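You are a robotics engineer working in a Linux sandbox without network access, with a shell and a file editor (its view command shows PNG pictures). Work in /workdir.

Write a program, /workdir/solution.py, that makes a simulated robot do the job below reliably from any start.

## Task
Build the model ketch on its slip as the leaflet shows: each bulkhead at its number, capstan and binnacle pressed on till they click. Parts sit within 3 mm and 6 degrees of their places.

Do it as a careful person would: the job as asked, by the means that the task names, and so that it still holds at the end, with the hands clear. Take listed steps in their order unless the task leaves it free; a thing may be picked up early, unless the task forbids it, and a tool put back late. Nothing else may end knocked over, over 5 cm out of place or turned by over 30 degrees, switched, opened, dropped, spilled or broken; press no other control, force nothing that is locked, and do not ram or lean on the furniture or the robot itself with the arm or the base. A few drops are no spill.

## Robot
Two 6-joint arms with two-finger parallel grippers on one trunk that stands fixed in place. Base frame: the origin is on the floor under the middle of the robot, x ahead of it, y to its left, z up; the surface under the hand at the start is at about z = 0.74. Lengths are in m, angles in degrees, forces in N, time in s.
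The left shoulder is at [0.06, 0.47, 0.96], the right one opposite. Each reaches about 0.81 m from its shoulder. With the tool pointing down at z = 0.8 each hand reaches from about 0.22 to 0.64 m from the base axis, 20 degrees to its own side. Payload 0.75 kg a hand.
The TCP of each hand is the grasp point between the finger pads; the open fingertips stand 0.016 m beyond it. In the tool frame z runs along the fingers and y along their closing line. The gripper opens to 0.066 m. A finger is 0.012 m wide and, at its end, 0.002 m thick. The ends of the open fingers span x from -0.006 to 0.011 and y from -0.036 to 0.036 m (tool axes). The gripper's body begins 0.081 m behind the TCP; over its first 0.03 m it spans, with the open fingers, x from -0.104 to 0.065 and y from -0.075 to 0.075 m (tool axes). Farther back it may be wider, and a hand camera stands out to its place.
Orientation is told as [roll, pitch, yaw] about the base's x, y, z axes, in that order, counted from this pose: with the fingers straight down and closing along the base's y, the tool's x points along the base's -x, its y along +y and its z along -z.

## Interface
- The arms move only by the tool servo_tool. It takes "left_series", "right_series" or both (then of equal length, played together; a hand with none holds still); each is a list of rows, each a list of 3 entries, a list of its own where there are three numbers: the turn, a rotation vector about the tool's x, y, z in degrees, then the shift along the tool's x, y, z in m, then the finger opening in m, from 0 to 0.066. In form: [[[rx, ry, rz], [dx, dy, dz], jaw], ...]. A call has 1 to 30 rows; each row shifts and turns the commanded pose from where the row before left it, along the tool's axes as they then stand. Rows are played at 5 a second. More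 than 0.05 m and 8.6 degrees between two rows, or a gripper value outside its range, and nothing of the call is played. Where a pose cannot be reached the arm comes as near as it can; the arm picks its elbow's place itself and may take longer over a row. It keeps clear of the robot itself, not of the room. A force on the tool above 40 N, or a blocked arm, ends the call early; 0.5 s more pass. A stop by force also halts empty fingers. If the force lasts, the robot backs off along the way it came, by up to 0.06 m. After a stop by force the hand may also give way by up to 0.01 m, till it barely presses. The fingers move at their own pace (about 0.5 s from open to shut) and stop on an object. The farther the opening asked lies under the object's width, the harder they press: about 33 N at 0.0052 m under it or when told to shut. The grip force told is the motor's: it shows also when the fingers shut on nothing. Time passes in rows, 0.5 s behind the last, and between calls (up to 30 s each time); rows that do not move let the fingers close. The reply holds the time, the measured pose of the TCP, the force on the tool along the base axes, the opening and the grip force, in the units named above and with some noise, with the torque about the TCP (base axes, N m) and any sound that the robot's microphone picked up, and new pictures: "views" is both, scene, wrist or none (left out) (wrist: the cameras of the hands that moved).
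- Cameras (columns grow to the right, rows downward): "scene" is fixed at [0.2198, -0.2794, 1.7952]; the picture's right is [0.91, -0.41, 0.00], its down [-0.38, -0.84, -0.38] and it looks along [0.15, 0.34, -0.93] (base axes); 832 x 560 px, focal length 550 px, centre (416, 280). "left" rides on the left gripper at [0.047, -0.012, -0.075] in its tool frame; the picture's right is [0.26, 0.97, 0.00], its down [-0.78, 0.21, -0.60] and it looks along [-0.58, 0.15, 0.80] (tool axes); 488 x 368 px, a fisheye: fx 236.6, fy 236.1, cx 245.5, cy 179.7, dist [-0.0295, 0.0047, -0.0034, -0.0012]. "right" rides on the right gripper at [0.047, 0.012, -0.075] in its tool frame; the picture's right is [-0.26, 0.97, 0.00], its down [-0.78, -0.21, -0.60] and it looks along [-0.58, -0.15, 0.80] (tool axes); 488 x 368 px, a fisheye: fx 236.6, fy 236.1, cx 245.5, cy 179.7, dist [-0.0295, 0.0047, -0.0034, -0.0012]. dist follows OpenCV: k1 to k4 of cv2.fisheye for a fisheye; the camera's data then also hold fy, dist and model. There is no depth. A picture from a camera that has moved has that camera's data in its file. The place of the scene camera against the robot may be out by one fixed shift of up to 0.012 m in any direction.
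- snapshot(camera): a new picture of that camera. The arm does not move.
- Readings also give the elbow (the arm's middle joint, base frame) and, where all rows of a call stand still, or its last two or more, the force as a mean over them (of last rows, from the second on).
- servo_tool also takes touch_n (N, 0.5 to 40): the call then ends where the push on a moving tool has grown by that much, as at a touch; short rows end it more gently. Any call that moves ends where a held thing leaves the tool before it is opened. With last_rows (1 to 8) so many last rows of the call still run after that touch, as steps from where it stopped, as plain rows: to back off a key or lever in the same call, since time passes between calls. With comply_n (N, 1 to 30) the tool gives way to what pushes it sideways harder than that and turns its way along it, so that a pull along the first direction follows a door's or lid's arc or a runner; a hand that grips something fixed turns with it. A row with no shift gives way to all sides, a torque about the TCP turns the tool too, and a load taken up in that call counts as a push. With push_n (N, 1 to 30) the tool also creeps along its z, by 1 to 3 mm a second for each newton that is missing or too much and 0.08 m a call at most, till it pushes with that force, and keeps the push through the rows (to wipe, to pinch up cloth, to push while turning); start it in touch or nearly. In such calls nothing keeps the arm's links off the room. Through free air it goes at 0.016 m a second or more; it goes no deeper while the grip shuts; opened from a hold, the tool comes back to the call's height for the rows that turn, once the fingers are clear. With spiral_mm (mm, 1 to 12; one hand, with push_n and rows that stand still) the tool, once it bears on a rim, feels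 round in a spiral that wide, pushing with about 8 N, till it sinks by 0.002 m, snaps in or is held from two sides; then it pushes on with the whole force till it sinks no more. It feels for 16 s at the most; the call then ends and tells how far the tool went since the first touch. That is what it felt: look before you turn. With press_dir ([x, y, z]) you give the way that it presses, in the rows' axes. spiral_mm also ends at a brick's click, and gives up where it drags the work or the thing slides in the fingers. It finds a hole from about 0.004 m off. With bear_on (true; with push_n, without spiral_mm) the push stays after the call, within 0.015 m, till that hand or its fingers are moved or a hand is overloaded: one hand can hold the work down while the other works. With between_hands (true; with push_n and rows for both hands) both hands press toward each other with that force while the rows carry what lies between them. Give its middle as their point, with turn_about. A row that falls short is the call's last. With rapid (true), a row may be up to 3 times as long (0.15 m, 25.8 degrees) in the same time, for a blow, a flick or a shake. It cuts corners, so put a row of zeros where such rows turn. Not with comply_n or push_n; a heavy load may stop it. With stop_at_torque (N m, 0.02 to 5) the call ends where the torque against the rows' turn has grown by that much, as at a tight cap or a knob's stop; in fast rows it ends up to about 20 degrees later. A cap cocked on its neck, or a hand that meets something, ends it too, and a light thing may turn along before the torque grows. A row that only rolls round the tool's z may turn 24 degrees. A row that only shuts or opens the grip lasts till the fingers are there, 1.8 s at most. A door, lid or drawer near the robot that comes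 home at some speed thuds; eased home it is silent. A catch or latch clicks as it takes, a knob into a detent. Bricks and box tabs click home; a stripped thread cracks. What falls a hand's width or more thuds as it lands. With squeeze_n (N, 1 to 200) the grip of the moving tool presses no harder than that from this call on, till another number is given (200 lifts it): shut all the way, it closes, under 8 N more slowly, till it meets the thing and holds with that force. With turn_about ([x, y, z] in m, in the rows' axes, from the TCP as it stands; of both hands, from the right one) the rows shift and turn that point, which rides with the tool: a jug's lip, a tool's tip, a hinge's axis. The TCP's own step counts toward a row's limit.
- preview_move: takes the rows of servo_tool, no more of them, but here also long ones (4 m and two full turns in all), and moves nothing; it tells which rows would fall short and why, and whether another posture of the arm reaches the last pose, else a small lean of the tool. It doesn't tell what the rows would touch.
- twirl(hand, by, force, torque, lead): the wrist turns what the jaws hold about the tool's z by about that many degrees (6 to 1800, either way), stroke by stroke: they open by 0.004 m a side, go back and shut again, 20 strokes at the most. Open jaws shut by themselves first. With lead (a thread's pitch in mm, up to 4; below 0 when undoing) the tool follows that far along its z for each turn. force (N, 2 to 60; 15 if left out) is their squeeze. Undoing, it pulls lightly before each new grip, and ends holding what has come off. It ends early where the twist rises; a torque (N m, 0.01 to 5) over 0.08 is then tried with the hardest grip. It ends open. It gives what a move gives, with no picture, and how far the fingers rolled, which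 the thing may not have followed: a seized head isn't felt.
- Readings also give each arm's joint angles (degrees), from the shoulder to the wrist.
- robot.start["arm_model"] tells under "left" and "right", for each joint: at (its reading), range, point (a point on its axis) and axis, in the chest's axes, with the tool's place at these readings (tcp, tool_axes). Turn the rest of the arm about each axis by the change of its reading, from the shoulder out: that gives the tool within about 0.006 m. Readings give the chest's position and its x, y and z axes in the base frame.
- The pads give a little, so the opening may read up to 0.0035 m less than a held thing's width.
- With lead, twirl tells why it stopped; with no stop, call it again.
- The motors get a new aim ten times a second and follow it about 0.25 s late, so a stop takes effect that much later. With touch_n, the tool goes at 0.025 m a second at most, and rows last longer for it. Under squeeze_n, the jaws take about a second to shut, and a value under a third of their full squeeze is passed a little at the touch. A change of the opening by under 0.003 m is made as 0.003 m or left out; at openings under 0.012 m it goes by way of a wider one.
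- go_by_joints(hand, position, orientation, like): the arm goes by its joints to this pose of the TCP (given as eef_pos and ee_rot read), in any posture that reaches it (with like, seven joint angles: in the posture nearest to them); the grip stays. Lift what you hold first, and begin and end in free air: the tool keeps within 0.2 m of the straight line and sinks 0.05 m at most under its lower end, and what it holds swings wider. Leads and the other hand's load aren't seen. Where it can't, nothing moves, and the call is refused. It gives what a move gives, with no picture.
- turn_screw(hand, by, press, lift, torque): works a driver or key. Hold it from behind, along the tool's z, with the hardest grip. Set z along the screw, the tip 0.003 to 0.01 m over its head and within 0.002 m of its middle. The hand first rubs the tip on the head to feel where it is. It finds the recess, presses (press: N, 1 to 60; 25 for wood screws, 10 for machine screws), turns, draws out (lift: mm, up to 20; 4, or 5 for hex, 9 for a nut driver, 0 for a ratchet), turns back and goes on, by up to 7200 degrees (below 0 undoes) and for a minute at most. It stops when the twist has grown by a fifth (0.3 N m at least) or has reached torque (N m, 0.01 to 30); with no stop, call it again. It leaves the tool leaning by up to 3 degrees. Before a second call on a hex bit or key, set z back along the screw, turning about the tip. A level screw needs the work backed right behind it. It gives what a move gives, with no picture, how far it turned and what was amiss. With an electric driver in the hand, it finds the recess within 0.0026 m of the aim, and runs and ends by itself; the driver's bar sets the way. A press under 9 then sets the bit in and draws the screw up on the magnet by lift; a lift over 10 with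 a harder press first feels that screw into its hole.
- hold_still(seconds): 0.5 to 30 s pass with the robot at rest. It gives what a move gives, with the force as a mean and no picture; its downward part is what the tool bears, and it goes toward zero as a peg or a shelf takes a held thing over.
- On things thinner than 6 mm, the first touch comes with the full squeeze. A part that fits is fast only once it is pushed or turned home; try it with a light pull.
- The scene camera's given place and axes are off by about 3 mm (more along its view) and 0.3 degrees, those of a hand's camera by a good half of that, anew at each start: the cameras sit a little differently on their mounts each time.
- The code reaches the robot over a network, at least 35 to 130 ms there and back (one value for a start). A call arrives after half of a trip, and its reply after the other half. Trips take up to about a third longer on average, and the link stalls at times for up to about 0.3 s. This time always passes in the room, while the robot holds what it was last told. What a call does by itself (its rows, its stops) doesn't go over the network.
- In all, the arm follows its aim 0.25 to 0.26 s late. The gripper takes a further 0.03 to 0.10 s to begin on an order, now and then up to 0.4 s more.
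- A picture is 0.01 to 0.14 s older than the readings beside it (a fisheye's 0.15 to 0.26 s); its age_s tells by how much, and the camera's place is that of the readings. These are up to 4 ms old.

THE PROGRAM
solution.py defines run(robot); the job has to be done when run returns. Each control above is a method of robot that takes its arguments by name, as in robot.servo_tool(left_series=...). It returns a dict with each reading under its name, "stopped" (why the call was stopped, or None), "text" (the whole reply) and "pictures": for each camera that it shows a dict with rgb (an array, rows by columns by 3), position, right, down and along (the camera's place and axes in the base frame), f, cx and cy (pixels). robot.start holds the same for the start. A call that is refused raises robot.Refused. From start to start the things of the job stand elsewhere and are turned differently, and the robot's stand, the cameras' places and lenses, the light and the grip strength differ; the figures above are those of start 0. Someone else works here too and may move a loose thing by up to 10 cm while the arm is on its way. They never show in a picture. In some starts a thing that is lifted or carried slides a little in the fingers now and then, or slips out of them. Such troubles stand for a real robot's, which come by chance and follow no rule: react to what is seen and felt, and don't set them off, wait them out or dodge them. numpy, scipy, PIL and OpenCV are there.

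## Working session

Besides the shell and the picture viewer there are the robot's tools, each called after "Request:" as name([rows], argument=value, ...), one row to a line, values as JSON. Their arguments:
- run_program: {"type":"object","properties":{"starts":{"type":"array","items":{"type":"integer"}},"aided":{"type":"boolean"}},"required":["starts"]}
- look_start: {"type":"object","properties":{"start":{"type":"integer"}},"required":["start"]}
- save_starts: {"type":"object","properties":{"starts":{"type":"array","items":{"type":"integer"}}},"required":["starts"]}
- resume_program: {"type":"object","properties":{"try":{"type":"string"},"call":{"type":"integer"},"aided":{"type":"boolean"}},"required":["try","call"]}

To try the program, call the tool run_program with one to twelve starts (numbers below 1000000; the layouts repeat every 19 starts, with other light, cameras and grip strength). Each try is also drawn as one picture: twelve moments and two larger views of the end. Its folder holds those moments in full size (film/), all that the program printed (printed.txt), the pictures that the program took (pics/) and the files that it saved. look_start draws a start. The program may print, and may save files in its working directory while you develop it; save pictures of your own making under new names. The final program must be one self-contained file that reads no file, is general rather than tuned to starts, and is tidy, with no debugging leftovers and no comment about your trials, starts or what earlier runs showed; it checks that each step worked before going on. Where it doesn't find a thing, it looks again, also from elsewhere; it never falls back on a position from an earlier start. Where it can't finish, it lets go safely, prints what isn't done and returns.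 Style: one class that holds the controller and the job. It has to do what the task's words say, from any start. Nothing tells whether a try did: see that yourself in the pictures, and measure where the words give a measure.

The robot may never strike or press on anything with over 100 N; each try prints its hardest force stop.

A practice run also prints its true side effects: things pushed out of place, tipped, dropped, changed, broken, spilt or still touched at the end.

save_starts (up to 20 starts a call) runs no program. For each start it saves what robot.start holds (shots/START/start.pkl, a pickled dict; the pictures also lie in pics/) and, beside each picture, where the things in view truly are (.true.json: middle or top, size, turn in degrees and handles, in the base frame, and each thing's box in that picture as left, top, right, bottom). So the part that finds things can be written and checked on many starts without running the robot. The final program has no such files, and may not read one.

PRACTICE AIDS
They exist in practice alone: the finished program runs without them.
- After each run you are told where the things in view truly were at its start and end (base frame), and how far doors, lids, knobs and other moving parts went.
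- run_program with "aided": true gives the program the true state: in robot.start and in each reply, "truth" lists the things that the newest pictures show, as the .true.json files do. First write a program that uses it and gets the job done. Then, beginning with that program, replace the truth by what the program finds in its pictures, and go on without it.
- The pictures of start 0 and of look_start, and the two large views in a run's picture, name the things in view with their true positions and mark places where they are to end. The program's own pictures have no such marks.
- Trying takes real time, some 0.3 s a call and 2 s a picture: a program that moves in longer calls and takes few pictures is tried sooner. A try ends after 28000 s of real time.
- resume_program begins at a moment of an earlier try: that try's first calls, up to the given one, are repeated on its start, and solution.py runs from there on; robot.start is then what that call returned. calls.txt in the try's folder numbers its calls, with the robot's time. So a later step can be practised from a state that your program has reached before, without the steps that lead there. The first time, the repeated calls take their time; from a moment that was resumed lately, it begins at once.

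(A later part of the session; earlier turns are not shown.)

```bash
cd /workdir; cat src/plan.py; cat src/move.py
```

```text
    # ------------------------------------------------------------ choosing grasps

    @staticmethod
    def reach_costs(arm, tools, lift, fine=False):
        """How awkward poses of the tool are for the arm, there and lifted; fine work wants a well bent elbow."""
        lifted = tools.copy()
        lifted[..., 2, 3] += lift
        q = solve_joints(arm.shoulder, np.array([tools, lifted])) - arm.errors.sum(0)
        room = joint_room(q).min(0)
        costs = 2.5 * np.exp(-np.abs(room) / (10 * DEG)) + fine * np.exp(3.5 - q[0, ..., 2] / (15 * DEG))
        return np.where((room > 0) & (tools[..., 2, 2] < 1.1 - fine), costs, np.inf)

    @staticmethod
    def opening(tool, width, obstacles):
        """How far to open the fingers for coming down to a pose, and the gap that this leaves."""
        ways = []
        for opening in min(width + 0.014, WIDEST), width + 0.008:
            gap = 7 * MM
            for height in (0, 0.015, 0.03, 0.045):
                gap = clearance(hand_bodies(shifted(tool, Z * height), opening), obstacles, gap, MM) if gap > MM else 0
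            ways.append((gap, opening))
            if gap > 2.5 * MM:
                break
        gap, opening = max(ways)
        return opening, gap

    def gap_cost(self, arm, tool, width, obstacles):
        """How tight it is for the open hand to come down to a pose."""
        opening, gap = self.opening(tool, width, obstacles)
        if gap <= MM or clearance([(HAND[3], arm_frames(arm.shoulder, solve_joints(arm.shoulder, tool)).forearm)], obstacles, 0.01) < 0.01:
            return np.inf
        return 1.4 * np.exp((MM - gap) / (1.5 * MM)) + (opening < width + 0.01)

    def options(self, thing, at, lift, but=(), fine=False):
        """The grasps of a thing at a pose: how awkward they are (by arm, turn and grasp) and how tight."""
        arms, tools = list(self.arms.values()), at @ thing.grasps.poses
        obstacles = self.obstacles(thing, *but) + [(thing.solid, at)]

        @lru_cache(maxsize=None)
        def tightness(a, turned, k):
            return self.gap_cost(arms[a], tools[turned, k], thing.grasps.widths[k], obstacles)

        return Record(arms=arms, reach=np.array([self.reach_costs(arm, tools, lift, fine) for arm in arms]), tightness=tightness)

    def pick_options(self, part):
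        return self.options(part, self.place(part), 0.07)

    def seat_options(self, part):
        return self.options(part, self.seat(part), part.entry + 0.04, fine=True)

    @staticmethod
    def best_turns(options):
        """For each arm and grasp, the cost of its best turn."""
        count, _, grasps = options.reach.shape
        return np.array([[cheapest(options.reach[a, :, k], lambda turned: options.tightness(a, turned, k))[1]
                          for k in range(grasps)] for a in range(count)])

    def seat(self, part):
        """Where a part belongs."""
        host = self.things[part.host]
        return (self.place(host) if host.host is None or host.parent is self.slip else self.seat(host)) @ part.seat

    def plan_carry(self, part):
        """The arm, turn and grasp that bring a part from where it is to its seat, and what that costs."""
        here, there = self.pick_options(part), self.seat_options(part)
        index, cost = cheapest(here.reach[:, :, None] + there.reach[:, None] + part.grasps.costs,
                               lambda a, t1, t2, k: here.tightness(a, t1, k) + there.tightness(a, t2, k))
        return index and (here.arms[index[0]], index[1], index[3]), cost

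    def plan_pick(self, part):
        """The arm, turn and grasp that get hold of a part, if need be askew by a pose of the tool; and what that costs."""
        random = np.random.default_rng(part.picks)
        steps = random.uniform(-1, 1, (80, 6)) * (3 * MM, 0, 3 * MM, 35 * DEG, 8 * DEG, 48 * DEG) * np.linspace(0, 1, 80)[:, None] ** 0.3
        skews = np.array([PADS @ nudged(np.eye(4), step) @ inverse(PADS) for step in steps])
        arms, at = list(self.arms.values()), self.place(part)
        tools, obstacles = at @ part.grasps.poses, self.obstacles(part) + [(part.solid, at)]
        turned, k = np.nonzero((tools[..., 2, 2] < -0.3) & (np.abs(tools[..., 2, 1]) < 0.6))
        tools = tools[turned, k][:, None] @ skews
        costs = 0.3 * part.grasps.costs[k][:, None] + 1.5 * steps.any(1) + np.linalg.norm(steps * (300, 0, 300, 6, 4, 4), axis=1)
        index, cost = cheapest(np.array([self.reach_costs(arm, tools, 0.07) for arm in arms]) + costs,
                               lambda a, g, s: self.gap_cost(arms[a], tools[g, s], part.grasps.widths[k[g]], obstacles))
        return index and (arms[index[0]], turned[index[1]], k[index[1]], skews[index[2]]), cost

    def plan_fit(self, arm, part):
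        """The turn in which a held part is best fitted, or None."""
        tools, obstacles = self.seat(part) @ part.turns @ inverse(part.local), self.obstacles()
        index, _ = cheapest(self.reach_costs(arm, tools, part.entry + 0.04, True),
                            lambda turned: self.gap_cost(arm, tools[turned], arm.width, obstacles))
        return index and part.turns[index]

    def on_bench(self, points, margin):
        """Which points lie so far inside the bench's near edge."""
        return apply(inverse(self.place(self.bench)), points)[..., 0] > -0.396 + margin

    def fit_costs(self, part):
        """For each arm and grasp, how awkward it is to fit a part that is held so."""
        return self.best_turns(self.seat_options(part)) + part.grasps.costs

    def plan_detour(self, arm, part, grip, width):
        """How to go on with a part that cannot be fitted as it is held at grip: a method with its arguments, or None."""
        usable = self.fit_costs(part)
        goal, cost = self.plan_relay(arm, part, grip, width, usable)
        meeting, other_cost = self.plan_handover(arm, part, grip, width, usable[int(arm.name == 'left')])
        if other_cost < cost:
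            return self.hand_over, arm, part, *meeting
        return (self.put_down, arm, part, goal) if cost < 20 else None

    def plan_handover(self, giver, part, grip, width, usable):
        """Where to hold out a part, and the turn and grasp with which the other hand takes it; and what that costs."""
        taker, holding = self.other(giver), hand_bodies(grip, min(width + 0.014, WIDEST))
        fingers, costs = part.grasps.poses, np.tile(usable, (len(part.turns), 1))
        for turned, k in zip(*np.nonzero(np.isfinite(costs))):
            way = [hand_bodies(fingers[turned, k] @ pose(-Z * back), min(part.grasps.widths[k] + 0.014, WIDEST)) for back in (0, 0.02, 0.04)]
            gap = clearance(sum(way, []), holding, 0.012, 3 * MM)
            free = gap > 3 * MM and clearance(sum(way, []), [(part.solid, np.eye(4))], MM, MM) >= MM
            costs[turned, k] += np.exp((5 * MM - gap) / (2 * MM)) if free else np.inf
        turned, k = np.unravel_index(np.argsort(costs, axis=None)[:30], costs.shape)
        random = np.random.default_rng(0)
        holds = np.tile(np.eye(4), (12000, 1, 1))
        holds[:, :3, :3] = Rotation.random(len(holds), random).as_matrix()
        holds[:, :3, 3] = random.uniform((0.26, -0.15, 0.92), (0.46, 0.15, 1.08), (len(holds), 3))
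        giving = self.reach_costs(giver, holds @ grip, 0)
        holds, giving = holds[giving < 1.5], giving[giving < 1.5]
        taking = [self.reach_costs(taker, holds[:, None] @ fingers[turned, k] @ pose(-Z * back), 0) for back in (0, 0.09)]
        obstacles = self.obstacles(part)

        def crowding(h, g):
            tools = holds[h] @ grip, holds[h] @ fingers[turned[g], k[g]] @ pose(-Z * 0.09)
            first, second = [self.bodies(arm, solve_joints(arm.shoulder, tool), WIDEST) for arm, tool in zip((giver, taker), tools)]
            return 0 if min(clearance(first + second, obstacles, 0.05), clearance(first, second, 0.05) + 0.01) >= 0.045 else np.inf

        total = giving[:, None] + np.maximum(*taking) + costs[turned, k]
        index, cost = cheapest(np.where(total < total.min(initial=20) + 1.5, total, np.inf), crowding)
        return index and (holds[index[0]], turned[index[1]], k[index[1]]), cost

    def plan_relay(self, arm, part, grip, width, usable):
        """Where to put down a part that is held at grip, if possible so that it can be taken again in a way that fits;
        and what that costs, which is 20 or more where it cannot."""
        obstacles, table = self.obstacles(part), [(self.bench.solid, self.place(self.bench))]
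        spots = [p for x in np.arange(0.22, 0.56, 0.03) for y in np.arange(-0.56, 0.57, 0.04) for p in [np.array([x, y, TABLE])]]
        spots += [apply(self.place(self.board), (x, y, MAT * MM)) for x in (-0.1, -0.05, 0, 0.05) for y in (0, 0.03, 0.06)]
        room = part.solid.radius + 0.02
        ball = solid(lathe([(room / MM, 2), (room / MM, 40)], count=8).blocks, 0.01)
        spots = [p for p in spots if self.on_bench(p, room) and clearance([(ball, pose(p))], obstacles, MM, MM) >= MM]
        spots = np.array([flat_pose(*p, yaw) for p in spots[::len(spots) // 40 + 1] for yaw in np.arange(0, 360, 30) * DEG])
        places, costs = [], []
        for stance in [stance for stance in part.stances if len(spots) and (stance @ np.r_[part.solid.centre, 1])[2] < 0.02]:
            tools = spots[0] @ stance @ part.grasps.poses
            turned, k = np.nonzero((tools[..., 2, 2] < -0.5) & (np.abs(tools[..., 2, 1]) < 0.2) & np.isfinite(usable).any(0))
            gaps = np.array([self.gap_cost(arm, tools[i, j], part.grasps.widths[j], table) for i, j in zip(turned, k)])
            again = spots[:, None] @ stance @ part.grasps.poses[turned, k]
            onward = [self.reach_costs(a, again, 0.07) + gaps + cost[k] for a, cost in zip(self.arms.values(), usable)]
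            places.append(spots @ stance)
            costs.append(self.reach_costs(arm, places[-1] @ grip, 0.07) + np.min(onward, axis=(0, 2), initial=20))
        index, cost = cheapest(np.array(costs), lambda s, k: self.gap_cost(arm, places[s][k] @ grip, width, obstacles))
        return index and places[index[0]][index[1]], cost

    # ------------------------------------------------------------ choosing where a base should stand

    def plan_drag(self, base, goal):
        """The arm and grasp that drag a base to the goal, or None."""
        start, riders = self.place(base), self.riders(base)
        step = difference(goal, start)
        path = np.array([nudged(start, step * share) for share in np.linspace(0, 1, 5)])
        others = self.obstacles(base, self.bench, *riders)
        gaps = [clearance([(base.solid, T)], others, 0.01) for T in path]
        if min(gaps[1:]) < min(gaps[0], 0.01) - MM:
            return None
        here = self.options(base, start, 0.05)
        there = self.options(base, goal, 0.05, riders)
        along = np.array([self.reach_costs(arm, path[:, None, None] @ base.grasps.poses, 0.05).max(0) for arm in here.arms])
        index, _ = cheapest(along + base.grasps.costs, lambda *index: here.tightness(*index) + there.tightness(*index))
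        return index and (here.arms[index[0]], *index[1:])

    def riders(self, base):
        """The things that stand on a base."""
        return [thing for thing in self.known() if thing.parent is base or getattr(thing.parent, 'parent', None) is base]

    def plan_stand(self, base, needs):
        """A better place for a base, or None. Each need is a list of ways to meet it: an arm, poses of the tool in the
        base's frame, their costs and how far they lift. The first need counts the most."""
        start = self.place(base)
        steps = np.array([(x, y, yaw) for x in np.arange(-0.27, 0.1, 0.03) for y in np.arange(-0.16, 0.17, 0.04)
                          for yaw in np.arange(-60, 61, 15) * DEG]).round(6)
        stands = np.array([nudged(start, np.r_[x, y, 0, 0, 0, yaw]) for x, y, yaw in steps])
        moved = np.linalg.norm(steps * (5, 5, 1), axis=1)
        borne = self.on_bench(stands[:, None, :3, 3] + stands[:, None, :3, 0] * [[-0.12], [0.12]], 0.03).all(1)
        stands, moved = stands[borne | (moved == 0)], moved[borne | (moved == 0)]
        costs = moved + 2.0 * (moved > 0)
        for k, ways in enumerate(needs):
            ways = [np.concatenate([(self.reach_costs(arm, some[:, None] @ tools, lift, base is self.slip) + cost).min(1)
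                                    for some in np.array_split(stands, len(stands) // 60 + 1)]) for arm, tools, cost, lift in ways]
            costs += np.min(ways + [np.full(len(stands), 14.0 if k else 100.0)], axis=0)
        index, _ = cheapest(costs, lambda k: 0 if moved[k] == 0 or self.plan_drag(base, stands[k]) else np.inf)
        return stands[index] if moved[index] else None

    def seat_needs(self, part):
        """The ways to reach a part's seat, for plan_stand()."""
        picks = np.minimum(self.best_turns(self.pick_options(part)), 6.0) + part.grasps.costs
        seat, ways = inverse(self.place(self.slip)) @ self.seat(part), []
        slant = part.grasps.poses[0, :, 2, 2]
        for arm, costs in zip(self.arms.values(), picks):
            order = np.array([k for k in np.argsort(costs) if slant[k] < -0.3])
            order = order[np.unique(part.grasps.poses[0, order, :3, :3].round(2), axis=0, return_index=True)[1]]
            ways.append((arm, (seat @ part.grasps.poses[:, order]).reshape(-1, 4, 4), np.tile(costs[order], len(part.turns)),
                         part.entry + 0.04))
        return ways

    def pick_needs(self, part):
        """The ways to reach a part in the rack, for plan_stand()."""
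        downward = part.grasps.poses[0, :, 2, 2] < -0.5
        tools = (part.local @ part.grasps.poses[:, downward]).reshape(-1, 4, 4)
        return [(arm, tools, np.tile(part.grasps.costs[downward], len(part.turns)), 0.07) for arm in self.arms.values()]

    # ------------------------------------------------------------ moving
    # The joints have friction, so each trails the motors' aim by a lead that depends on the way it last moved.

    def other(self, arm):
        return self.arms['left' if arm.name == 'right' else 'right']

    def play(self, arm, aims, rest=1, stride=0.045, **options):
        """Lead the motors' aim through these poses, then let the arm come to rest."""
        rows, jaw = [], float(np.clip(arm.jaw, 0, WIDEST))
        for aim in aims:
            step = difference(aim, arm.aim)
            count = int(max(np.linalg.norm(step[:3]) / stride, np.linalg.norm(step[3:]) / (8 * DEG))) + 1
            for _ in range(count):
                shift, angle = (step / count).reshape(2, 3) @ arm.aim[:3, :3]
                rows.append([(angle / DEG).tolist(), shift.tolist(), jaw])
                arm.aim = nudged(arm.aim, step / count)
        rows += [[[0, 0, 0], [0, 0, 0], jaw]] * rest
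        for first in range(0, len(rows), 30):
            self.read(self.robot.servo_tool(**{arm.name + '_series': rows[first:first + 30]}, **options))
            if self.reply['stopped'] or 'out of reach' in self.reply['text']:
                arm.aim, arm.synced = arm_frames(arm.shoulder, arm.q).tool, False
                raise RuntimeError(f"the {arm.name} arm stopped short: {self.reply['stopped'] or 'out of reach'}")

    def sync(self, arm):
        """Rows are steps from the motors' aim, which a move by joints makes known."""
        if not arm.synced:
            arm.aim, arm.synced = arm_frames(arm.shoulder, arm.q + joint_leads(arm.q)[0] / 2).tool, True
            angles = Rotation.from_matrix(arm.aim[:3, :3] @ FINGERS_DOWN).as_euler('xyz', degrees=True)
            self.read(self.robot.go_by_joints(hand=arm.name, position=arm.aim[:3, 3].tolist(), orientation=angles.tolist(),
                                              like=list(self.reply[arm.name + '_joint angles'])))

    def follow(self, arm, path, **options):
        """Move through true joint angles, with the leads that the joints need."""
        here, lead, aims = self.joints(arm), solve_joints(arm.shoulder, arm.aim) - arm.q, []
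        for q in path:
            lead, here = np.clip(lead + 8 * (q - here), *joint_leads(q)), q
            aims.append(arm_frames(arm.shoulder, q - arm.errors.sum(0) + lead).tool)
        self.play(arm, aims, **options)

    def glide(self, arm, *goals, pace=0.012, **options):
        """Move the tool along straight lines, by pace in each row."""
        here, path = self.place(arm), []
        for goal in goals:
            step = difference(goal, here)
            count = int((np.linalg.norm(step[:3]) + 0.15 * np.linalg.norm(step[3:])) / pace) + 1
            path += [nudged(here, step * k / count) for k in range(1, count + 1)] + [goal]
            here = goal
        self.follow(arm, solve_joints(arm.shoulder, np.array(path)), **options)

    def set_jaw(self, arm, opening, **options):
        if opening != arm.jaw:
            arm.jaw = opening
            self.play(arm, [], rest=2, **options)

    def bodies(self, arm, q=None, opening=None):
        """The hand, the arm and what the hand holds, as (solid, pose)."""
        frames = arm_frames(arm.shoulder, self.joints(arm) if q is None else q)
        held = [(arm.held.solid, frames.tool @ arm.held.local)] if arm.held else []
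        links = [(HAND[3], frames.forearm), (UPPER_ARM, frames.upper)]
        return hand_bodies(frames.tool, arm.width if opening is None else opening) + links + held

    def obstacles(self, *but):
        """The room and the things that no hand holds."""
        held = [arm.held for arm in self.arms.values()]
        fixed = [STAND] + [UNSEEN] * (not self.board.known)
        return [(thing.solid, self.place(thing)) for thing in self.known(*but, *held)] + [(body, np.eye(4)) for body in fixed]

    def raised(self, arm, q, shift):
        """The posture with the tool shifted, and drawn in as far as it takes to stay within reach."""
        tool = shifted(arm_frames(arm.shoulder, q).tool, shift)
        inward = -np.array([np.cos(q[0]), np.sin(q[0]), 0])
        postures = solve_joints(arm.shoulder, np.array([shifted(tool, inward * k * 0.02) for k in range(8)]))
        return np.clip(postures[np.argmax(joint_room(postures) > 0)], JOINT_LOW, JOINT_HIGH)

    def find_route(self, arm, end, obstacles, margin=0.022):
        """Postures to pass on the way to the end, with straight moves of the joints between them."""
        start = self.joints(arm)
        tight = [(q, clearance(self.bodies(arm, q), obstacles, margin)) for q in (start, end)]
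        tight = [(q, gap) for q, gap in tight if gap < margin]

        def free(q):
            need = min([margin] + [gap - 2 * MM + 0.2 * sweep(arm.shoulder, q, near) for near, gap in tight])
            return clearance(self.bodies(arm, q), obstacles, margin, need) >= need

        def ways_out(q):
            back = -arm_frames(arm.shoulder, q).tool[:3, 2]
            shifts = [Z * 0.04, Z * 0.09, Z * 0.16, Z * 0.24, back * 0.07, back * 0.14, back * 0.1 + Z * 0.1]
            return [self.raised(arm, q, shift) for shift in shifts] + [np.r_[q[0], folded[1:5], q[5]] for folded in (REST, UPRIGHT)]

        @lru_cache(maxsize=None)
        def length(a, b):
            return sweep(arm.shoulder, stops[a], stops[b])

        @lru_cache(maxsize=None)
        def passable(a, b):
            shares = np.linspace(1, 0, int(length(a, b) / 0.02) + 2, endpoint=False)
            return all(free(stops[a] + share * (stops[b] - stops[a])) for k in (0, 2, 1, 3) for share in shares[k::4])

        stops = [start, *ways_out(start), *ways_out(end), end]
        last, half = len(stops) - 1, len(stops) // 2
        routes = [sorted({0, a, b, last}) for a in range(half) for b in range(half, last + 1)]
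        for route in sorted(routes, key=lambda route: sum(map(length, route, route[1:])) + 0.03 * len(route)):
            if all(map(passable, route, route[1:])):
                return [stops[k] for k in route[1:]]
        return None

    def travel(self, arm, goal):
        """Bring the arm to a posture, or its tool to a pose, keeping clear of everything."""
        self.sync(arm)
        end, other = goal if goal.ndim == 1 else solve_joints(arm.shoulder, goal), self.other(arm)
        route = None
        if clearance(self.bodies(arm, end), self.bodies(other), 0.03) >= 0.03:
            route = self.find_route(arm, end, self.obstacles() + self.bodies(other))
        if route is None and not self.resting(other) and goal is not REST:
            self.rest(other)
            route = self.find_route(arm, end, self.obstacles() + self.bodies(other))
        if route is None:
            route = self.find_route(arm, end, self.obstacles() + self.bodies(other), 0.008)
        if route is None:
            raise RuntimeError(f'no free way for the {arm.name} arm')
        here, path = self.joints(arm), []
        for q in route:
            count = int(max(sweep(arm.shoulder, here, q) / 0.045, np.linalg.norm(q - here) / (7 * DEG))) + 2
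            path += list(np.linspace(here, q, count + 1)[1:]) + [q]
            here = q
        self.follow(arm, path)

    def resting(self, arm):
        return np.abs(self.joints(arm) - REST).max() < 8 * DEG

    def rest(self, arm):
        if not self.resting(arm):
            self.travel(arm, REST)

    # ------------------------------------------------------------ fine moves
    # They come in from above and from one side, so that no joint has to turn back through its friction.

    def tool_for(self, arm, node, goal):
        """The pose of the tool that brings the node, which is the arm or rides on it, to the goal."""
        return goal if node is arm else goal @ inverse(node.local)

    def drifts(self, arm):
        """The outward direction, and how far the wrist goes that way for its descent when only the shoulder, or only
        the elbow, bends."""
        q = self.joints(arm)
        points, outward = arm_frames(arm.shoulder, q).points, np.array([np.cos(q[0]), np.sin(q[0]), 0])
        return outward, *[(points[4] - point)[2] / ((points[4] - point) @ outward) for point in points[1:3]]

    def close_in(self, arm, node, goal, height, angle=0.6 * DEG):
        """Bring the node to the given height over the goal."""
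        tool = self.tool_for(arm, node, goal)
        outward, shoulder, elbow = self.drifts(arm)
        slope = -outward * (max((shoulder + elbow) / 2, -0.3) if shoulder > 0.03 else 0.3) - 0.3 * np.cross(Z, outward)
        self.glide(arm, shifted(tool, Z * (height + 0.034) + slope * 0.027), shifted(tool, Z * (height + 0.02) + slope * 0.014))
        for _ in range(3):
            error = difference(tool, self.place(arm))[3:]
            if np.linalg.norm(error) < angle:
                break
            self.play(arm, [nudged(arm.aim, np.r_[0, 0, 0, error])])
        while self.height(node, goal) > height + 0.4 * MM:
            left = self.height(node, goal) - height
            step = min(left, 3.5 * MM if left > 7 * MM else 2.5 * MM)
            self.step_down(arm, node, shifted(goal, slope * max(left - step - 4 * MM, 0)), step)
            if self.lag(arm) > 7 * MM:
                raise RuntimeError(f'the {arm.name} hand met something on its way down')

    def height(self, node, goal):
        return self.place(node)[2, 3] - goal[2, 3]

    @staticmethod
    def lag(arm):
        """How far the arm is held back from going down; it pushes with about 1 N for each mm."""
        free = arm_frames(arm.shoulder, arm.q + np.r_[0, joint_leads(arm.q)[1][1], -0.4 * DEG, 0, 0, 0]).tool
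        return free[2, 3] - arm.aim[2, 3]

    def step_down(self, arm, node, goal, step, gain=0.8):
        """One step down that also steers the node over the goal."""
        miss = gain * (goal[:3, 3] - self.place(node)[:3, 3]) * (1, 1, 0)
        outward, _, elbow = self.drifts(arm)
        miss += outward * max(min(elbow, 0) * step - miss @ outward, 0)
        self.play(arm, [shifted(arm.aim, miss - Z * step)], rest=0, stride=5 * MM)

    def lower(self, arm, node, goal, height, push, step=3 * MM, gain=0.6):
        """Go down to a height over the goal, unless the arm is held back by push; tells whether it got there."""
        while self.height(node, goal) > height + 0.4 * MM:
            if self.lag(arm) > push:
                return False
            self.step_down(arm, node, goal, min(step, self.height(node, goal) - height + 0.4 * MM), gain)
        return True

    def press(self, arm, tool, force):
        """Add to the push straight down. Each joint is led by as much as it will give, and the tool is kept over its pose."""
        frames = arm_frames(arm.shoulder, self.joints(arm))
        motions = np.c_[np.cross(frames.axes, frames.tool[:3, 3] - frames.points), frames.axes]
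        miss = difference(tool, frames.tool) * (1, 1, 0, 1, 1, 1)
        self.play(arm, [nudged(arm.aim, 0.5 * miss - force * (motions[:, 2] / STIFFNESS) @ motions)], rest=0, stride=8 * MM)

    def ease(self, arm):
        """Stop pushing down."""
        if self.lag(arm) > 3 * MM:
            self.play(arm, [shifted(arm.aim, Z * (self.lag(arm) - 2 * MM))], rest=0, stride=8 * MM)

    # ------------------------------------------------------------ choosing where to look from

    def viewpoint(self, arm, point, things, sights=(), ranges=(0.13, 0.18, 0.25), avoid=(), along=np.zeros(3)):
        """A posture from which the arm's camera sees much of the things at the point; if it can, it looks along the
        given line and far from the earlier sights. None if there is no such posture."""
        lens, mount, other = arm.camera.lens, arm.camera.local, self.other(arm)
        azimuth, rise, reach = (v.ravel() for v in np.meshgrid(np.arange(0, 360, 20) * DEG, np.radians([18, 33, 50, 70]), ranges))
        sight = -np.c_[np.cos(azimuth) * np.cos(rise), np.sin(azimuth) * np.cos(rise), np.sin(rise)]
        ahead = unit(Z * 0.17 - mount[:3, 3])
        own = np.array([unit(np.cross(Y, ahead)), np.cross(ahead, unit(np.cross(Y, ahead))), ahead])
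        level = unit(np.cross(Z, sight))
        roll = np.arange(8)[:, None, None] * np.pi / 4
        first = np.cos(roll) * level + np.sin(roll) * np.cross(sight, level)
        tools = np.tile(np.eye(4), (8, len(sight), 1, 1))
        tools[..., :3, :3] = np.stack([first, np.cross(sight, first), np.broadcast_to(sight, first.shape)], -1) @ own
        tools[..., :3, 3] = point - sight * reach[:, None] - tools[..., :3, :3] @ mount[:3, 3]
        q = solve_joints(arm.shoulder, tools)
        cost = 0.15 * np.linalg.norm(q - self.joints(arm), axis=-1) + sum(2.5 * (sight @ s) ** 2 for s in sights)
        cost -= 2 * np.minimum(np.abs(sight @ along), 0.75) + np.minimum(np.sin(rise), 0.7)
        fresh = (sight @ np.reshape(sights, (-1, 3)).T < 0.88).all(1)
        cost = np.where((joint_room(q - arm.errors.sum(0)) > 4 * DEG) & fresh, cost, np.inf)
        obstacles = self.obstacles() + self.bodies(other) + list(avoid)
        options = []
        for k in np.argsort(cost.min(0) + np.log(reach)):
            rolls = (r for r in np.argsort(cost[:, k]) if np.isfinite(cost[r, k]))
            r = next((r for r in rolls if clearance(self.bodies(arm, q[r, k], WIDEST), obstacles, 0.03, 0.03) >= 0.03), None)
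            if r is not None:
                lens.pose = tools[r, k] @ mount
                lens.screens = [(hand_screen(WIDEST, True), tools[r, k]), *self.screens(other)]
                worth = 0.0 if things else -np.log(reach[k])
                for thing in things:
                    place = self.place(thing)
                    edges = edge_points(lens, thing.shape, place, self.shapes(thing), 6)
                    near = np.exp(-(np.linalg.norm(apply(place, edges.points) - point, axis=1) / 0.08) ** 2)
                    worth += np.log(near.sum() + 1)
                options.append((cost[r, k] - worth, r, k))
                if len(options) == 20:
                    break
        return q[min(options)[1:]] if options else None

    def sight(self, camera, point):
        return unit(point - self.place(camera)[:3, 3])

    def middle(self, thing):
        return apply(self.place(thing), thing.solid.centre)
```

```bash
cd /workdir; cat src/kit.py src/arm.py
```

```text
# ---------------------------------------------------------------- the kit
# Sizes in mm. Each thing's frame has its origin in the middle of its foot, z up and x toward the bow.

TABLE = 0.74
MAT = 8
STATIONS = 116 - 42.0 * np.arange(7)
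HALF_BEAMS = (25, 40, 49, 53, 51, 45, 35)
RACK_PLACES = 44.0 * np.arange(-3, 4)
KEEL_TOP, DECK_TOP, HATCH_TOP = 85.7, 4.0, 16.2
BOW_PIN, STERN_PIN = 95.0, -115.0
FORE_STEP, AFT_STEP = 53.0, -73.0
SIDE_VIEW = (X, Z, -Y)
NUMBER_COLOURS = ('red', 'orange', 'yellow', 'green', 'blue', 'purple', 'white')


def pin(x, radius, foot, top):
    return lathe([(radius, foot), (radius, top - 2.7), (0.56 * radius, top)], x, 0, 12, True)


def rounded(half_x, half_y, radius):
    angle = np.radians([0, 30, 60, 90])
    corner = np.c_[half_x - radius + radius * np.cos(angle), half_y - radius + radius * np.sin(angle)]
    return np.r_[corner, corner[::-1] * (-1, 1), -corner, corner[::-1] * (1, -1)]


def slip_shape():
    top, low = KEEL_TOP, 59.8
    body = [(-157, low), (-157, 54.5), (-147, 16), (137, 16), (155.5, 50.5), (157.4, low)]
    stem = [(166.2, 101.8), (153.2, 101.8), (149.1, top)]
    slots = [(x + side * half, z) for x in STATIONS
             for side, half, z in ((1, 4.3, top), (1, 3.07, top - 2.5), (1, 3.07, low),
                                   (-1, 3.07, low), (-1, 3.07, top - 2.5), (-1, 4.3, top))]
    ends = np.r_[152.5, STATIONS, -160.4]
    teeth = [rectangle(a + 3.4, b - 3.4, low, top) for a, b in zip(ends[1:], ends)]
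    pieces = [box(-189.6, 189.6, -50.15, 50.15, 0, 16),
              prism(body[1:5] + stem + slots + [(-157, top)], -2.91, 2.91, SIDE_VIEW,
                    [body, stem + [body[-1], (149.1, low)]] + teeth)]
    for side in (-1, 1):
        pieces += [mark(rectangle(x - 12.14, x + 12.14, side * 23.77, side * 48.05), 16) for x in STATIONS]
        pieces += [box(-151, 139.7, side * 2.91, side * 4.0, 16, 29.1), box(-151, 139.7, side * 2.91, side * 18.1, 16, 17.4)]
        pieces += [box(x - 8.86, x + 8.86, side * 2.91, side * 8.8, 52, top) for x in (FORE_STEP, AFT_STEP)]
    return join(*pieces, pin(BOW_PIN, 2.5, top, 101), pin(STERN_PIN, 2.5, top, 101))


def rack_shape():
    ribs = [box(x + side * 3.45, x + side * 9.6, -35.1, 35.1, MAT, 20.4) for x in RACK_PLACES for side in (-1, 1)]
    return join(prism(rounded(159.8, 79.7, 6), 0, MAT), *ribs)


def board_shape():
    return join(prism(rounded(164.8, 109.7, 6), 0, MAT), box(72, 148, -81, -55, MAT, 30))


def bench_room():
    """The bench's slab, the wall at its left end, and the room that the leaflet, the cloths and the next bench take up."""
    leaflet = prism([(-45, 0), (110, 280), (400, 280), (400, 0)], -240, 220, SIDE_VIEW)
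    cloths = prism([(20, 0), (75, 55), (400, 55), (400, 0)], -600, 600, SIDE_VIEW)
    return join(box(-900, 900, -1200, 700, -50, 0), box(-900, 900, 592, 700, 0, 900), leaflet, cloths, box(-150, 400, -1200, -630, 0, 140))


def bulkhead_shape(beam):
    side = [(3.1, 24), (3.1, 3), (4.5, 0), (12, 0), (0.56 * beam, 11.6), (0.924 * beam, 34.7), (beam, 50)]
    wing = side[1:] + [(3.1, 50)]
    parts = [wing, [(-y, z) for y, z in wing], rectangle(-4, 4, 24, 50)]
    plate = prism(side + [(-y, z) for y, z in side[::-1]], -3.1, 3.1, (Y, Z, X), parts)
    tabs = [mark(rectangle(-12, 12, 27.7, 50), 3.1, (Y, Z, face)) for face in (X, -X)]
    return join(plate, *tabs, mark(rectangle(-3.1, 3.1, -12, 12), 50))


def deck_shape():
    side = [(149.4, 3), (137, 13.3), *zip(STATIONS, HALF_BEAMS), (-155, 29)]
    holes = [mark(circle(x, 0, r), DECK_TOP) for x, r in ((STERN_PIN, 2.8), (BOW_PIN, 3.4), (AFT_STEP, 5.3), (FORE_STEP, 5.3))]
    pins = [pin(x, 2.8, DECK_TOP, 13.2) for x in (-49, -27)] + [pin(x, 2.3, HATCH_TOP, 23.5) for x in (7, 29)]
    return join(prism(side + [(x, -y) for x, y in side[::-1]], 0, DECK_TOP),
                box(-0.8, 37.2, -15, 15, DECK_TOP, HATCH_TOP), *holes, *pins)


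def cabin_shape():
    roof = [(20.6, 22.5), (-20.6, 22.5)] + [(20.6 * y, 26.4 - 2.5 * y * y) for y in np.linspace(-1, 1, 7)]
    portholes = [mark(circle(x, 12.7, 2.9, 10), 19, (X, Z, face)) for x in (-12, 0, 12) for face in (Y, -Y)]
    return join(box(-21, 21, -19, 19, 0, 22.5), prism(roof, -22.7, 22.7, (Y, Z, X)), *portholes)


def dinghy_shape():
    angle = np.arange(24) * np.pi / 12
    along, across = np.cos(angle), np.sign(np.sin(angle)) * np.abs(np.sin(angle)) ** 1.34
    rings = [np.c_[a * along, b * across, np.full(24, z)]
             for a, b, z in ((23.4, 12.1, 0), (24, 12.55, 3), (23.6, 12.4, 7), (22.9, 10.4, 11), (21, 4.4, 15.6))]
    return join(loft(rings, True), box(-20.8, 20.8, -0.9, 0.9, 15.6, 16))


def capstan_shape():
    profile = [(11, 0), (11, 3.7), (7.6, 7), (7.2, 18), (10.9, 18.01), (10.9, 24), (5.5, 25.5), (0.5, 26)]
    return join(lathe(profile), mark(circle(0, 0, 3.4), 0, (Y, X, -Z)))


def binnacle_shape():
    profile = [(9, 0), (9, 3), (6.7, 3.01), (6.7, 20.2), (8.9, 20.21), (8.9, 24), (7.6, 28), (5.1, 30.8), (0.5, 32.1)]
    return join(lathe(profile), mark(circle(0, 0, 2.5), 0, (Y, X, -Z)))


def mast_shape(height, collar):
    return join(lathe([(5, 0), (5, 60), (4.5, collar), (3.4, height)], count=16),
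                lathe([(8.2, collar - 1.4), (8.2, collar + 1.4)], count=16), lathe([(4.4, height), (4.4, height + 2.4)], count=16))


def coat(colour, shape, count=24, key=False, outlined=False, cover=()):
    """Points of one colour, spread over those faces of a shape that no block covers. A key is a spot to search for;
    an outlined coat is not surrounded by its colour."""
    faces = [(b.corners[hull.simplices], hull.equations[:, :3]) for b in shape.blocks for hull in [ConvexHull(b.corners)]]
    corners, normals = (np.concatenate(v) for v in zip(*faces))
    area = np.linalg.norm(np.cross(corners[:, 1] - corners[:, 0], corners[:, 2] - corners[:, 0]), axis=1)
    for b in [*shape.blocks, *cover]:
        area[((corners.mean(1) + 0.1 * MM * normals) @ b.normals.T + b.offsets < 0).all(1)] = 0
    face = np.searchsorted(np.cumsum(area), (np.arange(count) + 0.5) / count * area.sum())
    points = np.einsum('nk,nkd->nd', np.random.default_rng(0).dirichlet((1, 1, 1), count), corners[face])
    corners = corners.reshape(-1, 3)
    corners = corners[ConvexHull(corners).vertices]
    return Record(colour=colour, points=points, normals=normals[face], corners=corners[::len(corners) // 50 + 1], key=key,
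                  outlined=outlined, area=area.sum() / 2, centre=(corners.min(0) + corners.max(0)) / 2, size=np.median(np.ptp(corners, axis=0)))


def make_coats():
    """The colours by which each thing is found."""
    def mat(x, y, *more):
        rim = [box(-x, x, side * (y - 9), side * y, 7, 8) for side in (-1, 1)] + [box(side * (x - 7), side * x, -y, y, 7, 8) for side in (-1, 1)]
        return [coat('mat', join(*rim), 120, True, True), *more]

    def mast(height, collar):
        return [coat('spar', lathe([(4.5, 0), (3.4, height)], count=8), 60, outlined=True),
                coat('white', lathe([(8.2, collar - 1.4), (8.2, collar + 1.4)], count=8), 16, True)]

    squares = [coat(colour, box(x - 11, x + 11, side * 25, side * 47, 15.9, 16), 12, colour in ('red', 'blue'))
               for x, colour in zip(STATIONS, NUMBER_COLOURS) for side in (-1, 1)]
    coats = {'bench': [coat('bench', box(-395, -380, -596, 596, -1, 0), 120)],
             'slip': squares + [coat('brown', join(box(-188, -160, -50, 50, 15.9, 16), box(160, 188, -50, 50, 15.9, 16)), 80)],
             'rack': mat(159.8, 79.7, coat('wood', join(*[box(x - 9, x + 9, -34, 34, 20, 20.4) for x in RACK_PLACES]), 40)),
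             'board': mat(164.8, 109.7, coat('wood', box(72, 148, -81, -55, 29.9, 30)), coat('mat', box(-150, 60, -75, -25, 7.9, 8), 60)),
             'deck': [coat('mahogany', box(-0.8, 37.2, -15, 15, DECK_TOP, HATCH_TOP), 40, True, True),
                      coat('wood', Record(blocks=deck_shape().blocks[:1]), 120, outlined=True)],
             'capstan': [coat('iron', capstan_shape(), 80, True, True)],
             'binnacle': [coat('brass', binnacle_shape(), 80, True, True)],
             'cabin': [coat('white', box(-22.7, 22.7, -20.4, 20.4, 25.9, 26), 80, True, True),
                       coat('mahogany', box(-21, 21, -18.8, 18.8, 0, 22.6), 40, True, True, cabin_shape().blocks[1:])],
             'dinghy': [coat('white', Record(blocks=dinghy_shape().blocks[:1]), 80, True, True)],
             'short mast': mast(136, 106.2), 'tall mast': mast(186, 142.9)}
    for k, (colour, beam) in enumerate(zip(NUMBER_COLOURS, HALF_BEAMS)):
        legs = [box(-3.1, 3.1, side * 5, side * 0.5 * beam, 14, 26) for side in (-1, 1)]
        wings = [box(-3.1, 3.1, side * 14, side * 0.9 * beam, 36, 48) for side in (-1, 1)]
        coats[f'bulkhead {k + 1}'] = [coat(colour, box(-3.1, 3.1, -12, 12, 27.7, 50), 48, True, True), coat('wood', join(*legs, *wings), 30)]
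    return coats


def pinches(point, closing, width, tilts, depths, cost=0.0, ahead=-Z):
    """Grasps as (pose, width, cost). They close along a line through a point; the fingers point ahead but for a tilt
    about that line, and their tips reach by one of the depths beyond the point."""
    grasps = []
    for tilt in tilts:
        along = turn(closing * tilt * DEG) @ ahead
        for across in (closing, -closing):
            axes = np.column_stack([np.cross(across, along), across, along])
            unseen = 0.3 * (axes[:2, 0] @ point[:2] > 0)
            grasps += [(pose((point + along * (depth - FINGERTIP / MM)) * MM, axes), width * MM,
                        cost + unseen + 0.6 * (min(abs(tilt), 90) / 60) ** 2 + 0.06 * (depths[0] - depth))
                       for depth in depths]
    return grasps


def stances(shape, downs):
    """The poses in which a shape lies on a level top with one of these directions down."""
    corners = np.concatenate([b.corners for b in shape.blocks])
    tips = [Rotation.align_vectors([-Z], [down])[0].as_matrix() for down in downs]
    middle = (corners.min(0) + corners.max(0)) / 2
    return np.array([pose(np.r_[-(tip @ middle)[:2], -(corners @ tip[2]).min()], tip) for tip in tips])


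def make_kit():
    """The bases and the parts, the parts in the leaflet's order."""
    tilts, steep = (0, 12, 25, 35, 45), (0, 15, 28, 40, 52, 65, 78, 90, 110, 135)
    both = tilts + tuple(-tilt for tilt in tilts[1:])

    def kind(shape, grasps=(), turns=1, host=None, x=0, z=0, entry=(0, 0), downs=(-Z,), clicks=False, twin=None, store=None, least=0.5):
        """A thing looks the same in so many turns about its z, and much the same when turned over by twin. A part has its
        seat on a host; entry tells how high over the seat it is still clear of it, and how high it is already caught.
        Its store is a base with places that hold such parts. At least that share of its edges shows in a picture."""
        turns = np.array([flat_pose(0, 0, 0, 2 * np.pi * k / turns) for k in range(turns)])
        poses, widths, costs = map(np.array, zip(*grasps or [(np.eye(4), 0, 0)]))
        return dict(shape=shape, solid=solid(shape.blocks), turns=turns, stances=stances(shape, downs), host=host,
                    grasps=Record(poses=turns[:, None] @ poses, widths=widths, costs=costs),
                    seat=pose((x * MM, 0, z * MM)), entry=entry[0] * MM, caught=entry[1] * MM, clicks=clicks,
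                    twin=twin, store=store, least=least)

    def bulkhead(x, beam):
        grasps = [grasp for y in (18, 25) if y < beam - 6
                  for grasp in pinches((0, y, 41), X, 6, (10, 0, -15, -25, -35, -45), (8, 5), 0.02 * (y - 18))]
        grasps += pinches((0, 18, 41), X, 6, (-70, -110, -150), (6,), 0.5) + pinches((0, 8, 25), Z, 50, (0, 25, -25), (1.5, -0.5), 1, -X)
        return kind(bulkhead_shape(beam), grasps, 2, 'slip', x, KEEL_TOP - 50, (50, 19), (X, -X, -Z),
                    store=('rack', [(place, 0, MAT) for place in RACK_PLACES]))

    def fitting(shape, head, width, x):
        height = shape.a[:, 2].max() / MM
        grasps = pinches((0, 0, head), Y, width, steep, (11, 8, 5)) + pinches((0, 0, 2), Y, width, (0, 35, 70, 95, 120), (6, 3.5), 1, Z)
        grasps += pinches((0, 0, height / 2), Z, height, (0, 25, -25), (6, 3.5), 1, -X)
        return kind(shape, grasps, 16, 'slip', x, KEEL_TOP + DECK_TOP, (12, 6), (-Z, X, -X, Z), True, pose(Z * height * MM, turn(X * np.pi)),
                    least=0.35)

    def mast(height, collar, x):
        grasps = pinches((0, 0, collar + 15), Y, 8.4, steep, (12, 4)) + pinches((0, 0, collar - 24), Y, 9.4, steep[3:], (12, 3.5))
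        return kind(mast_shape(height, collar), grasps, 16, 'deck', x, 56 - KEEL_TOP, (34, 24), (X, -X, -Z),
                    store=('board', [(85, -68, MAT), (135, -68, MAT)]), least=0.4)

    handles = ((11, 6), (-31, 6), (FORE_STEP, 17.7), (AFT_STEP, 17.7))
    kit = {'bench': dict(kind(bench_room()), shape=mark(rectangle(-395.8, 395.8, -596.6, 596.6), 0)),
           'slip': kind(slip_shape(), [g for x, w in handles for g in pinches((x, 0, 78), Y, w, both, (12, 7), abs(x) / 60)]),
           'rack': kind(rack_shape(), [g for x in RACK_PLACES for g in pinches((x, 0, 17), X, 19, both, (7, 4), abs(x) / 100)]),
           'board': kind(board_shape(), twin=flat_pose(0, 0, 0, np.pi))}
    kit |= {f'bulkhead {k + 1}': bulkhead(x, beam) for k, (x, beam) in enumerate(zip(STATIONS, HALF_BEAMS))}
    hatch = pinches((18, 0, 12), Y, 30, both, (6, 3)) + pinches((18, 0, 12), X, 38, both, (6, 3))
    house = [grasp for closing, roof, walls in ((X, 45.4, 42), (Y, 40.8, 38)) for grasp in
             pinches((0, 0, 24), closing, roof, tilts + (60, 80), (12, 7)) + pinches((0, 0, 8), closing, walls, (0, 30, 60, 90), (6,), 1, Z)]
    boat = pinches((0, 0, 6), Y, 25.5, tilts + (60,), (4, 2, 0)) + pinches((0, 0, 6), X, 47.5, tilts + (60,), (4, 1, -3), 0.6)
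    boat += pinches((0, 0, 9), Y, 24, tilts, (0,), 2)
    boat += pinches((0, 0, 3), Y, 25.5, (0, 30, 60), (5,), 1, Z) + pinches((0, 0, 3), X, 47.5, (0, 30, 60), (5,), 1, Z)
    kit['deck'] = kind(deck_shape(), hatch, 1, 'slip', 0, KEEL_TOP, (16, 10), twin=flat_pose(36 * MM, 0, 0, np.pi))
    kit['capstan'] = fitting(capstan_shape(), 20, 22, BOW_PIN)
    kit['binnacle'] = fitting(binnacle_shape(), 23, 18, STERN_PIN)
    kit['cabin'] = kind(cabin_shape(), house, 2, 'deck', -38, DECK_TOP, (10, 4.5), (-Z, X, Y, Z), twin=flat_pose(0, 0, 0, np.pi / 2))
    kit['dinghy'] = kind(dinghy_shape(), boat, 2, 'deck', 18, HATCH_TOP + 1, (7, 2.5), (-Z, Z))
    kit['short mast'] = mast(136, 106.2, AFT_STEP)
    kit['tall mast'] = mast(186, 142.9, FORE_STEP)
    coats = make_coats()
    return {name: dict(fields, coats=coats.get(name, ())) for name, fields in kit.items()}


# ---------------------------------------------------------------- arms
# Six joints, counted as on the right arm. Lengths of the hand's parts are in mm, h running back from the TCP.

JOINT_AXES = (Z, Y, Y, Z, Y, Z)
LINKS = np.array([(0, 0, 0), (0.05955, 0, 0.3), (0, 0, 0.3), (0, 0, 0), (0, 0, 0), (0, 0, 0.1997)])
JOINT_LOW, JOINT_HIGH = np.array([(-120, -50, 27, -150, 14, -168), (120, 68, 150, 150, 120, 168)]) * DEG
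STIFFNESS = np.array([43, 265, 227, 10.4, 37, 10.4])
REST = np.array([0, -32, 120, 0, 85, 0]) * DEG
UPRIGHT = np.array([0, -14, 105, 0, 85, 0]) * DEG
WIDEST = 0.066
FINGERTIP = 17 * MM
PADS = pose(Z * 0.01)
IN_HAND = (1.3 * MM, 0.8 * MM, 1.3 * MM), (DEG, 2 * DEG, 1.5 * DEG), PADS[:3, 3]
FINGERS_DOWN = np.diag([-1.0, 1.0, -1.0])


def arm_frames(shoulder, q):
    """A point on each joint's axis, the axes, and the poses of the upper arm, the forearm and the tool."""
    place, axes, links = shoulder, np.eye(3), []
    for angle, axis, link in zip(q, JOINT_AXES, LINKS):
        axes = axes @ turn(axis * angle)
        links.append(pose(place, axes))
        place = place + axes @ link
    return Record(points=np.array([T[:3, 3] for T in links]), upper=links[1], forearm=links[3], tool=pose(place, axes),
                  axes=np.array([T[:3, :3] @ axis for T, axis in zip(links, JOINT_AXES)]))


def solve_joints(shoulder, tools):
    """The joint angles for poses of the tool, elbow up; the arm is stretched toward a pose that is too far."""
    x, y, z = np.moveaxis(tools[..., :3, 3] - tools[..., :3, :3] @ LINKS[5] - shoulder, -1, 0)
    upper, fore, crook = np.linalg.norm(LINKS[1]), LINKS[2, 2], np.arctan2(LINKS[1, 0], LINKS[1, 2])
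    span = np.clip(np.sqrt(x * x + y * y + z * z), 0.05, upper + fore - 1e-6)
    waist = np.arctan2(y, x)
    lean = np.arctan2(np.hypot(x, y), z) - crook - np.arccos((upper ** 2 + span ** 2 - fore ** 2) / (2 * upper * span))
    elbow = crook + np.arccos((span ** 2 - upper ** 2 - fore ** 2) / (2 * upper * fore))
    a, b, c = np.moveaxis(tools[..., :3, :3], (-2, -1), (0, 1))
    a, b = np.cos(waist) * a + np.sin(waist) * b, np.cos(waist) * b - np.sin(waist) * a
    a, c = np.cos(lean + elbow) * a - np.sin(lean + elbow) * c, np.cos(lean + elbow) * c + np.sin(lean + elbow) * a
    return np.stack([waist, lean, elbow, np.arctan2(b[2], a[2]), np.arccos(np.clip(c[2], -1, 1)),
                     np.arctan2(c[1], -c[0])], -1)


def joint_room(q):
    """How far the joints are from the ends of their working range."""
    return np.minimum(q - JOINT_LOW, JOINT_HIGH - q).min(-1)


def sweep(shoulder, q0, q1):
    """Roughly how far the hand's parts travel between two postures."""
    step = np.abs(q1 - q0)
    tools = [arm_frames(shoulder, q).tool[:3, 3] for q in (q0, (q0 + q1) / 2, q1)]
    return np.linalg.norm(np.diff(tools, axis=0), axis=1).sum() + 0.15 * np.linalg.norm(step)


def joint_leads(q):
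    """How far the motors' aim has to lie beyond the joints for them to move down and up their range."""
    heavy = np.sin(max(q[1], 0))
    return (np.array([-0.12, -1.7 - 1.7 * heavy, -0.7, -0.15, -0.15, -0.15]) * DEG,
            np.array([0.15, -0.05 - 0.4 * heavy, -0.05, 0.15, 0.15, 0.15]) * DEG)


def read_pose(place, angles):
    return pose(place, Rotation.from_euler('xyz', angles, degrees=True).as_matrix() @ FINGERS_DOWN)


def hand_blocks(opening):
    """Convex blocks that cover the fingers and the gripper's body, in the tool's frame."""
    def hull(*sections):
        return np.array([(x, y, -h) for h, xs, ys in sections for x in xs for y in ys], float)

    finger = [hull((-17.5, (-4, 7), (0, 2.5)), (0, (-10, 10), (0, 9.5)), (30, (-24, 15), (3, 25)), (46, (-29, 17), (5, 30))),
              hull((31, (10, 17), (4, 30)), (39, (10, 27), (4, 30)), (50, (10, 27), (4, 30)), (57, (10, 22), (4, 30))),
              hull((46, (-29, 22), (5, 31)), (76, (-21, 21), (5, 31)))]
    fingers = [(points + Y * opening / 2 / MM) * (1, side, 1) for points in finger for side in (-1, 1)]
    body = [hull((near, xs, (-half, half)), (far, xs, (-half, half))) for near, far, xs, half in (
        (71, 100, (-37, 25), 75), (68, 100, (25, 66), 36), (100, 135, (-37, 25), 37), (83, 130, (-104, -35), 25),
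        (135, 230, (-35, 35), 35))]
    return fingers + body


JOINT_OFFSETS = np.array([1.2, 1.0, 1.0, 3.0, 2.0, 3.0]) * DEG
JOINT_WOBBLE = np.array([0.06, 0.08, 0.1, 0.2, 0.2, 0.2]) * DEG
MODEL_ERROR = np.r_[np.full(3, 0.12 * MM), np.full(3, 0.08 * DEG)]


@lru_cache(maxsize=64)
def hand_screen(opening, own):
    """What a hand hides from its own camera, or from another."""
    blocks = hand_blocks(opening)[:7] if own else hand_blocks(opening)
    margin = 1.5 if own else 3.0
    corners = margin * np.array([(x, y, z) for x in (-1, 1) for y in (-1, 1) for z in (-1, 1)])
    return join(*[screen((points[:, None] + corners).reshape(-1, 3)) for points in blocks])


def hand_solids():
    blocks = [block(points) for points in hand_blocks(0)]
    return solid(blocks[0:6:2]), solid(blocks[1:6:2]), solid(blocks[6:], 8 * MM), solid(FOREARM.blocks, 12 * MM)


FOREARM = box(-36, 36, -36, 36, -330, 30)
HAND = hand_solids()
UPPER_ARM = solid(box(-22, 85, -50, 50, 170, 325).blocks, 20 * MM)
STAND = solid(join(box(-230, 185, -610, 610, 700, 850), *[box(-60, 165, y - 105, y + 105, 850, 890) for y in (-470, 470)]).blocks, 12 * MM)
UNSEEN = solid(join(box(150, 1000, -800, 800, 700, 950), box(-300, 1000, 635, 700, 700, 1500)).blocks, 0.05)


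def hand_bodies(tool, opening):
    """The fingers and the gripper's body as (solid, pose)."""
    side = tool[:3, 1] * opening / 2
    return [(HAND[0], shifted(tool, -side)), (HAND[1], shifted(tool, side)), (HAND[2], tool)]
```

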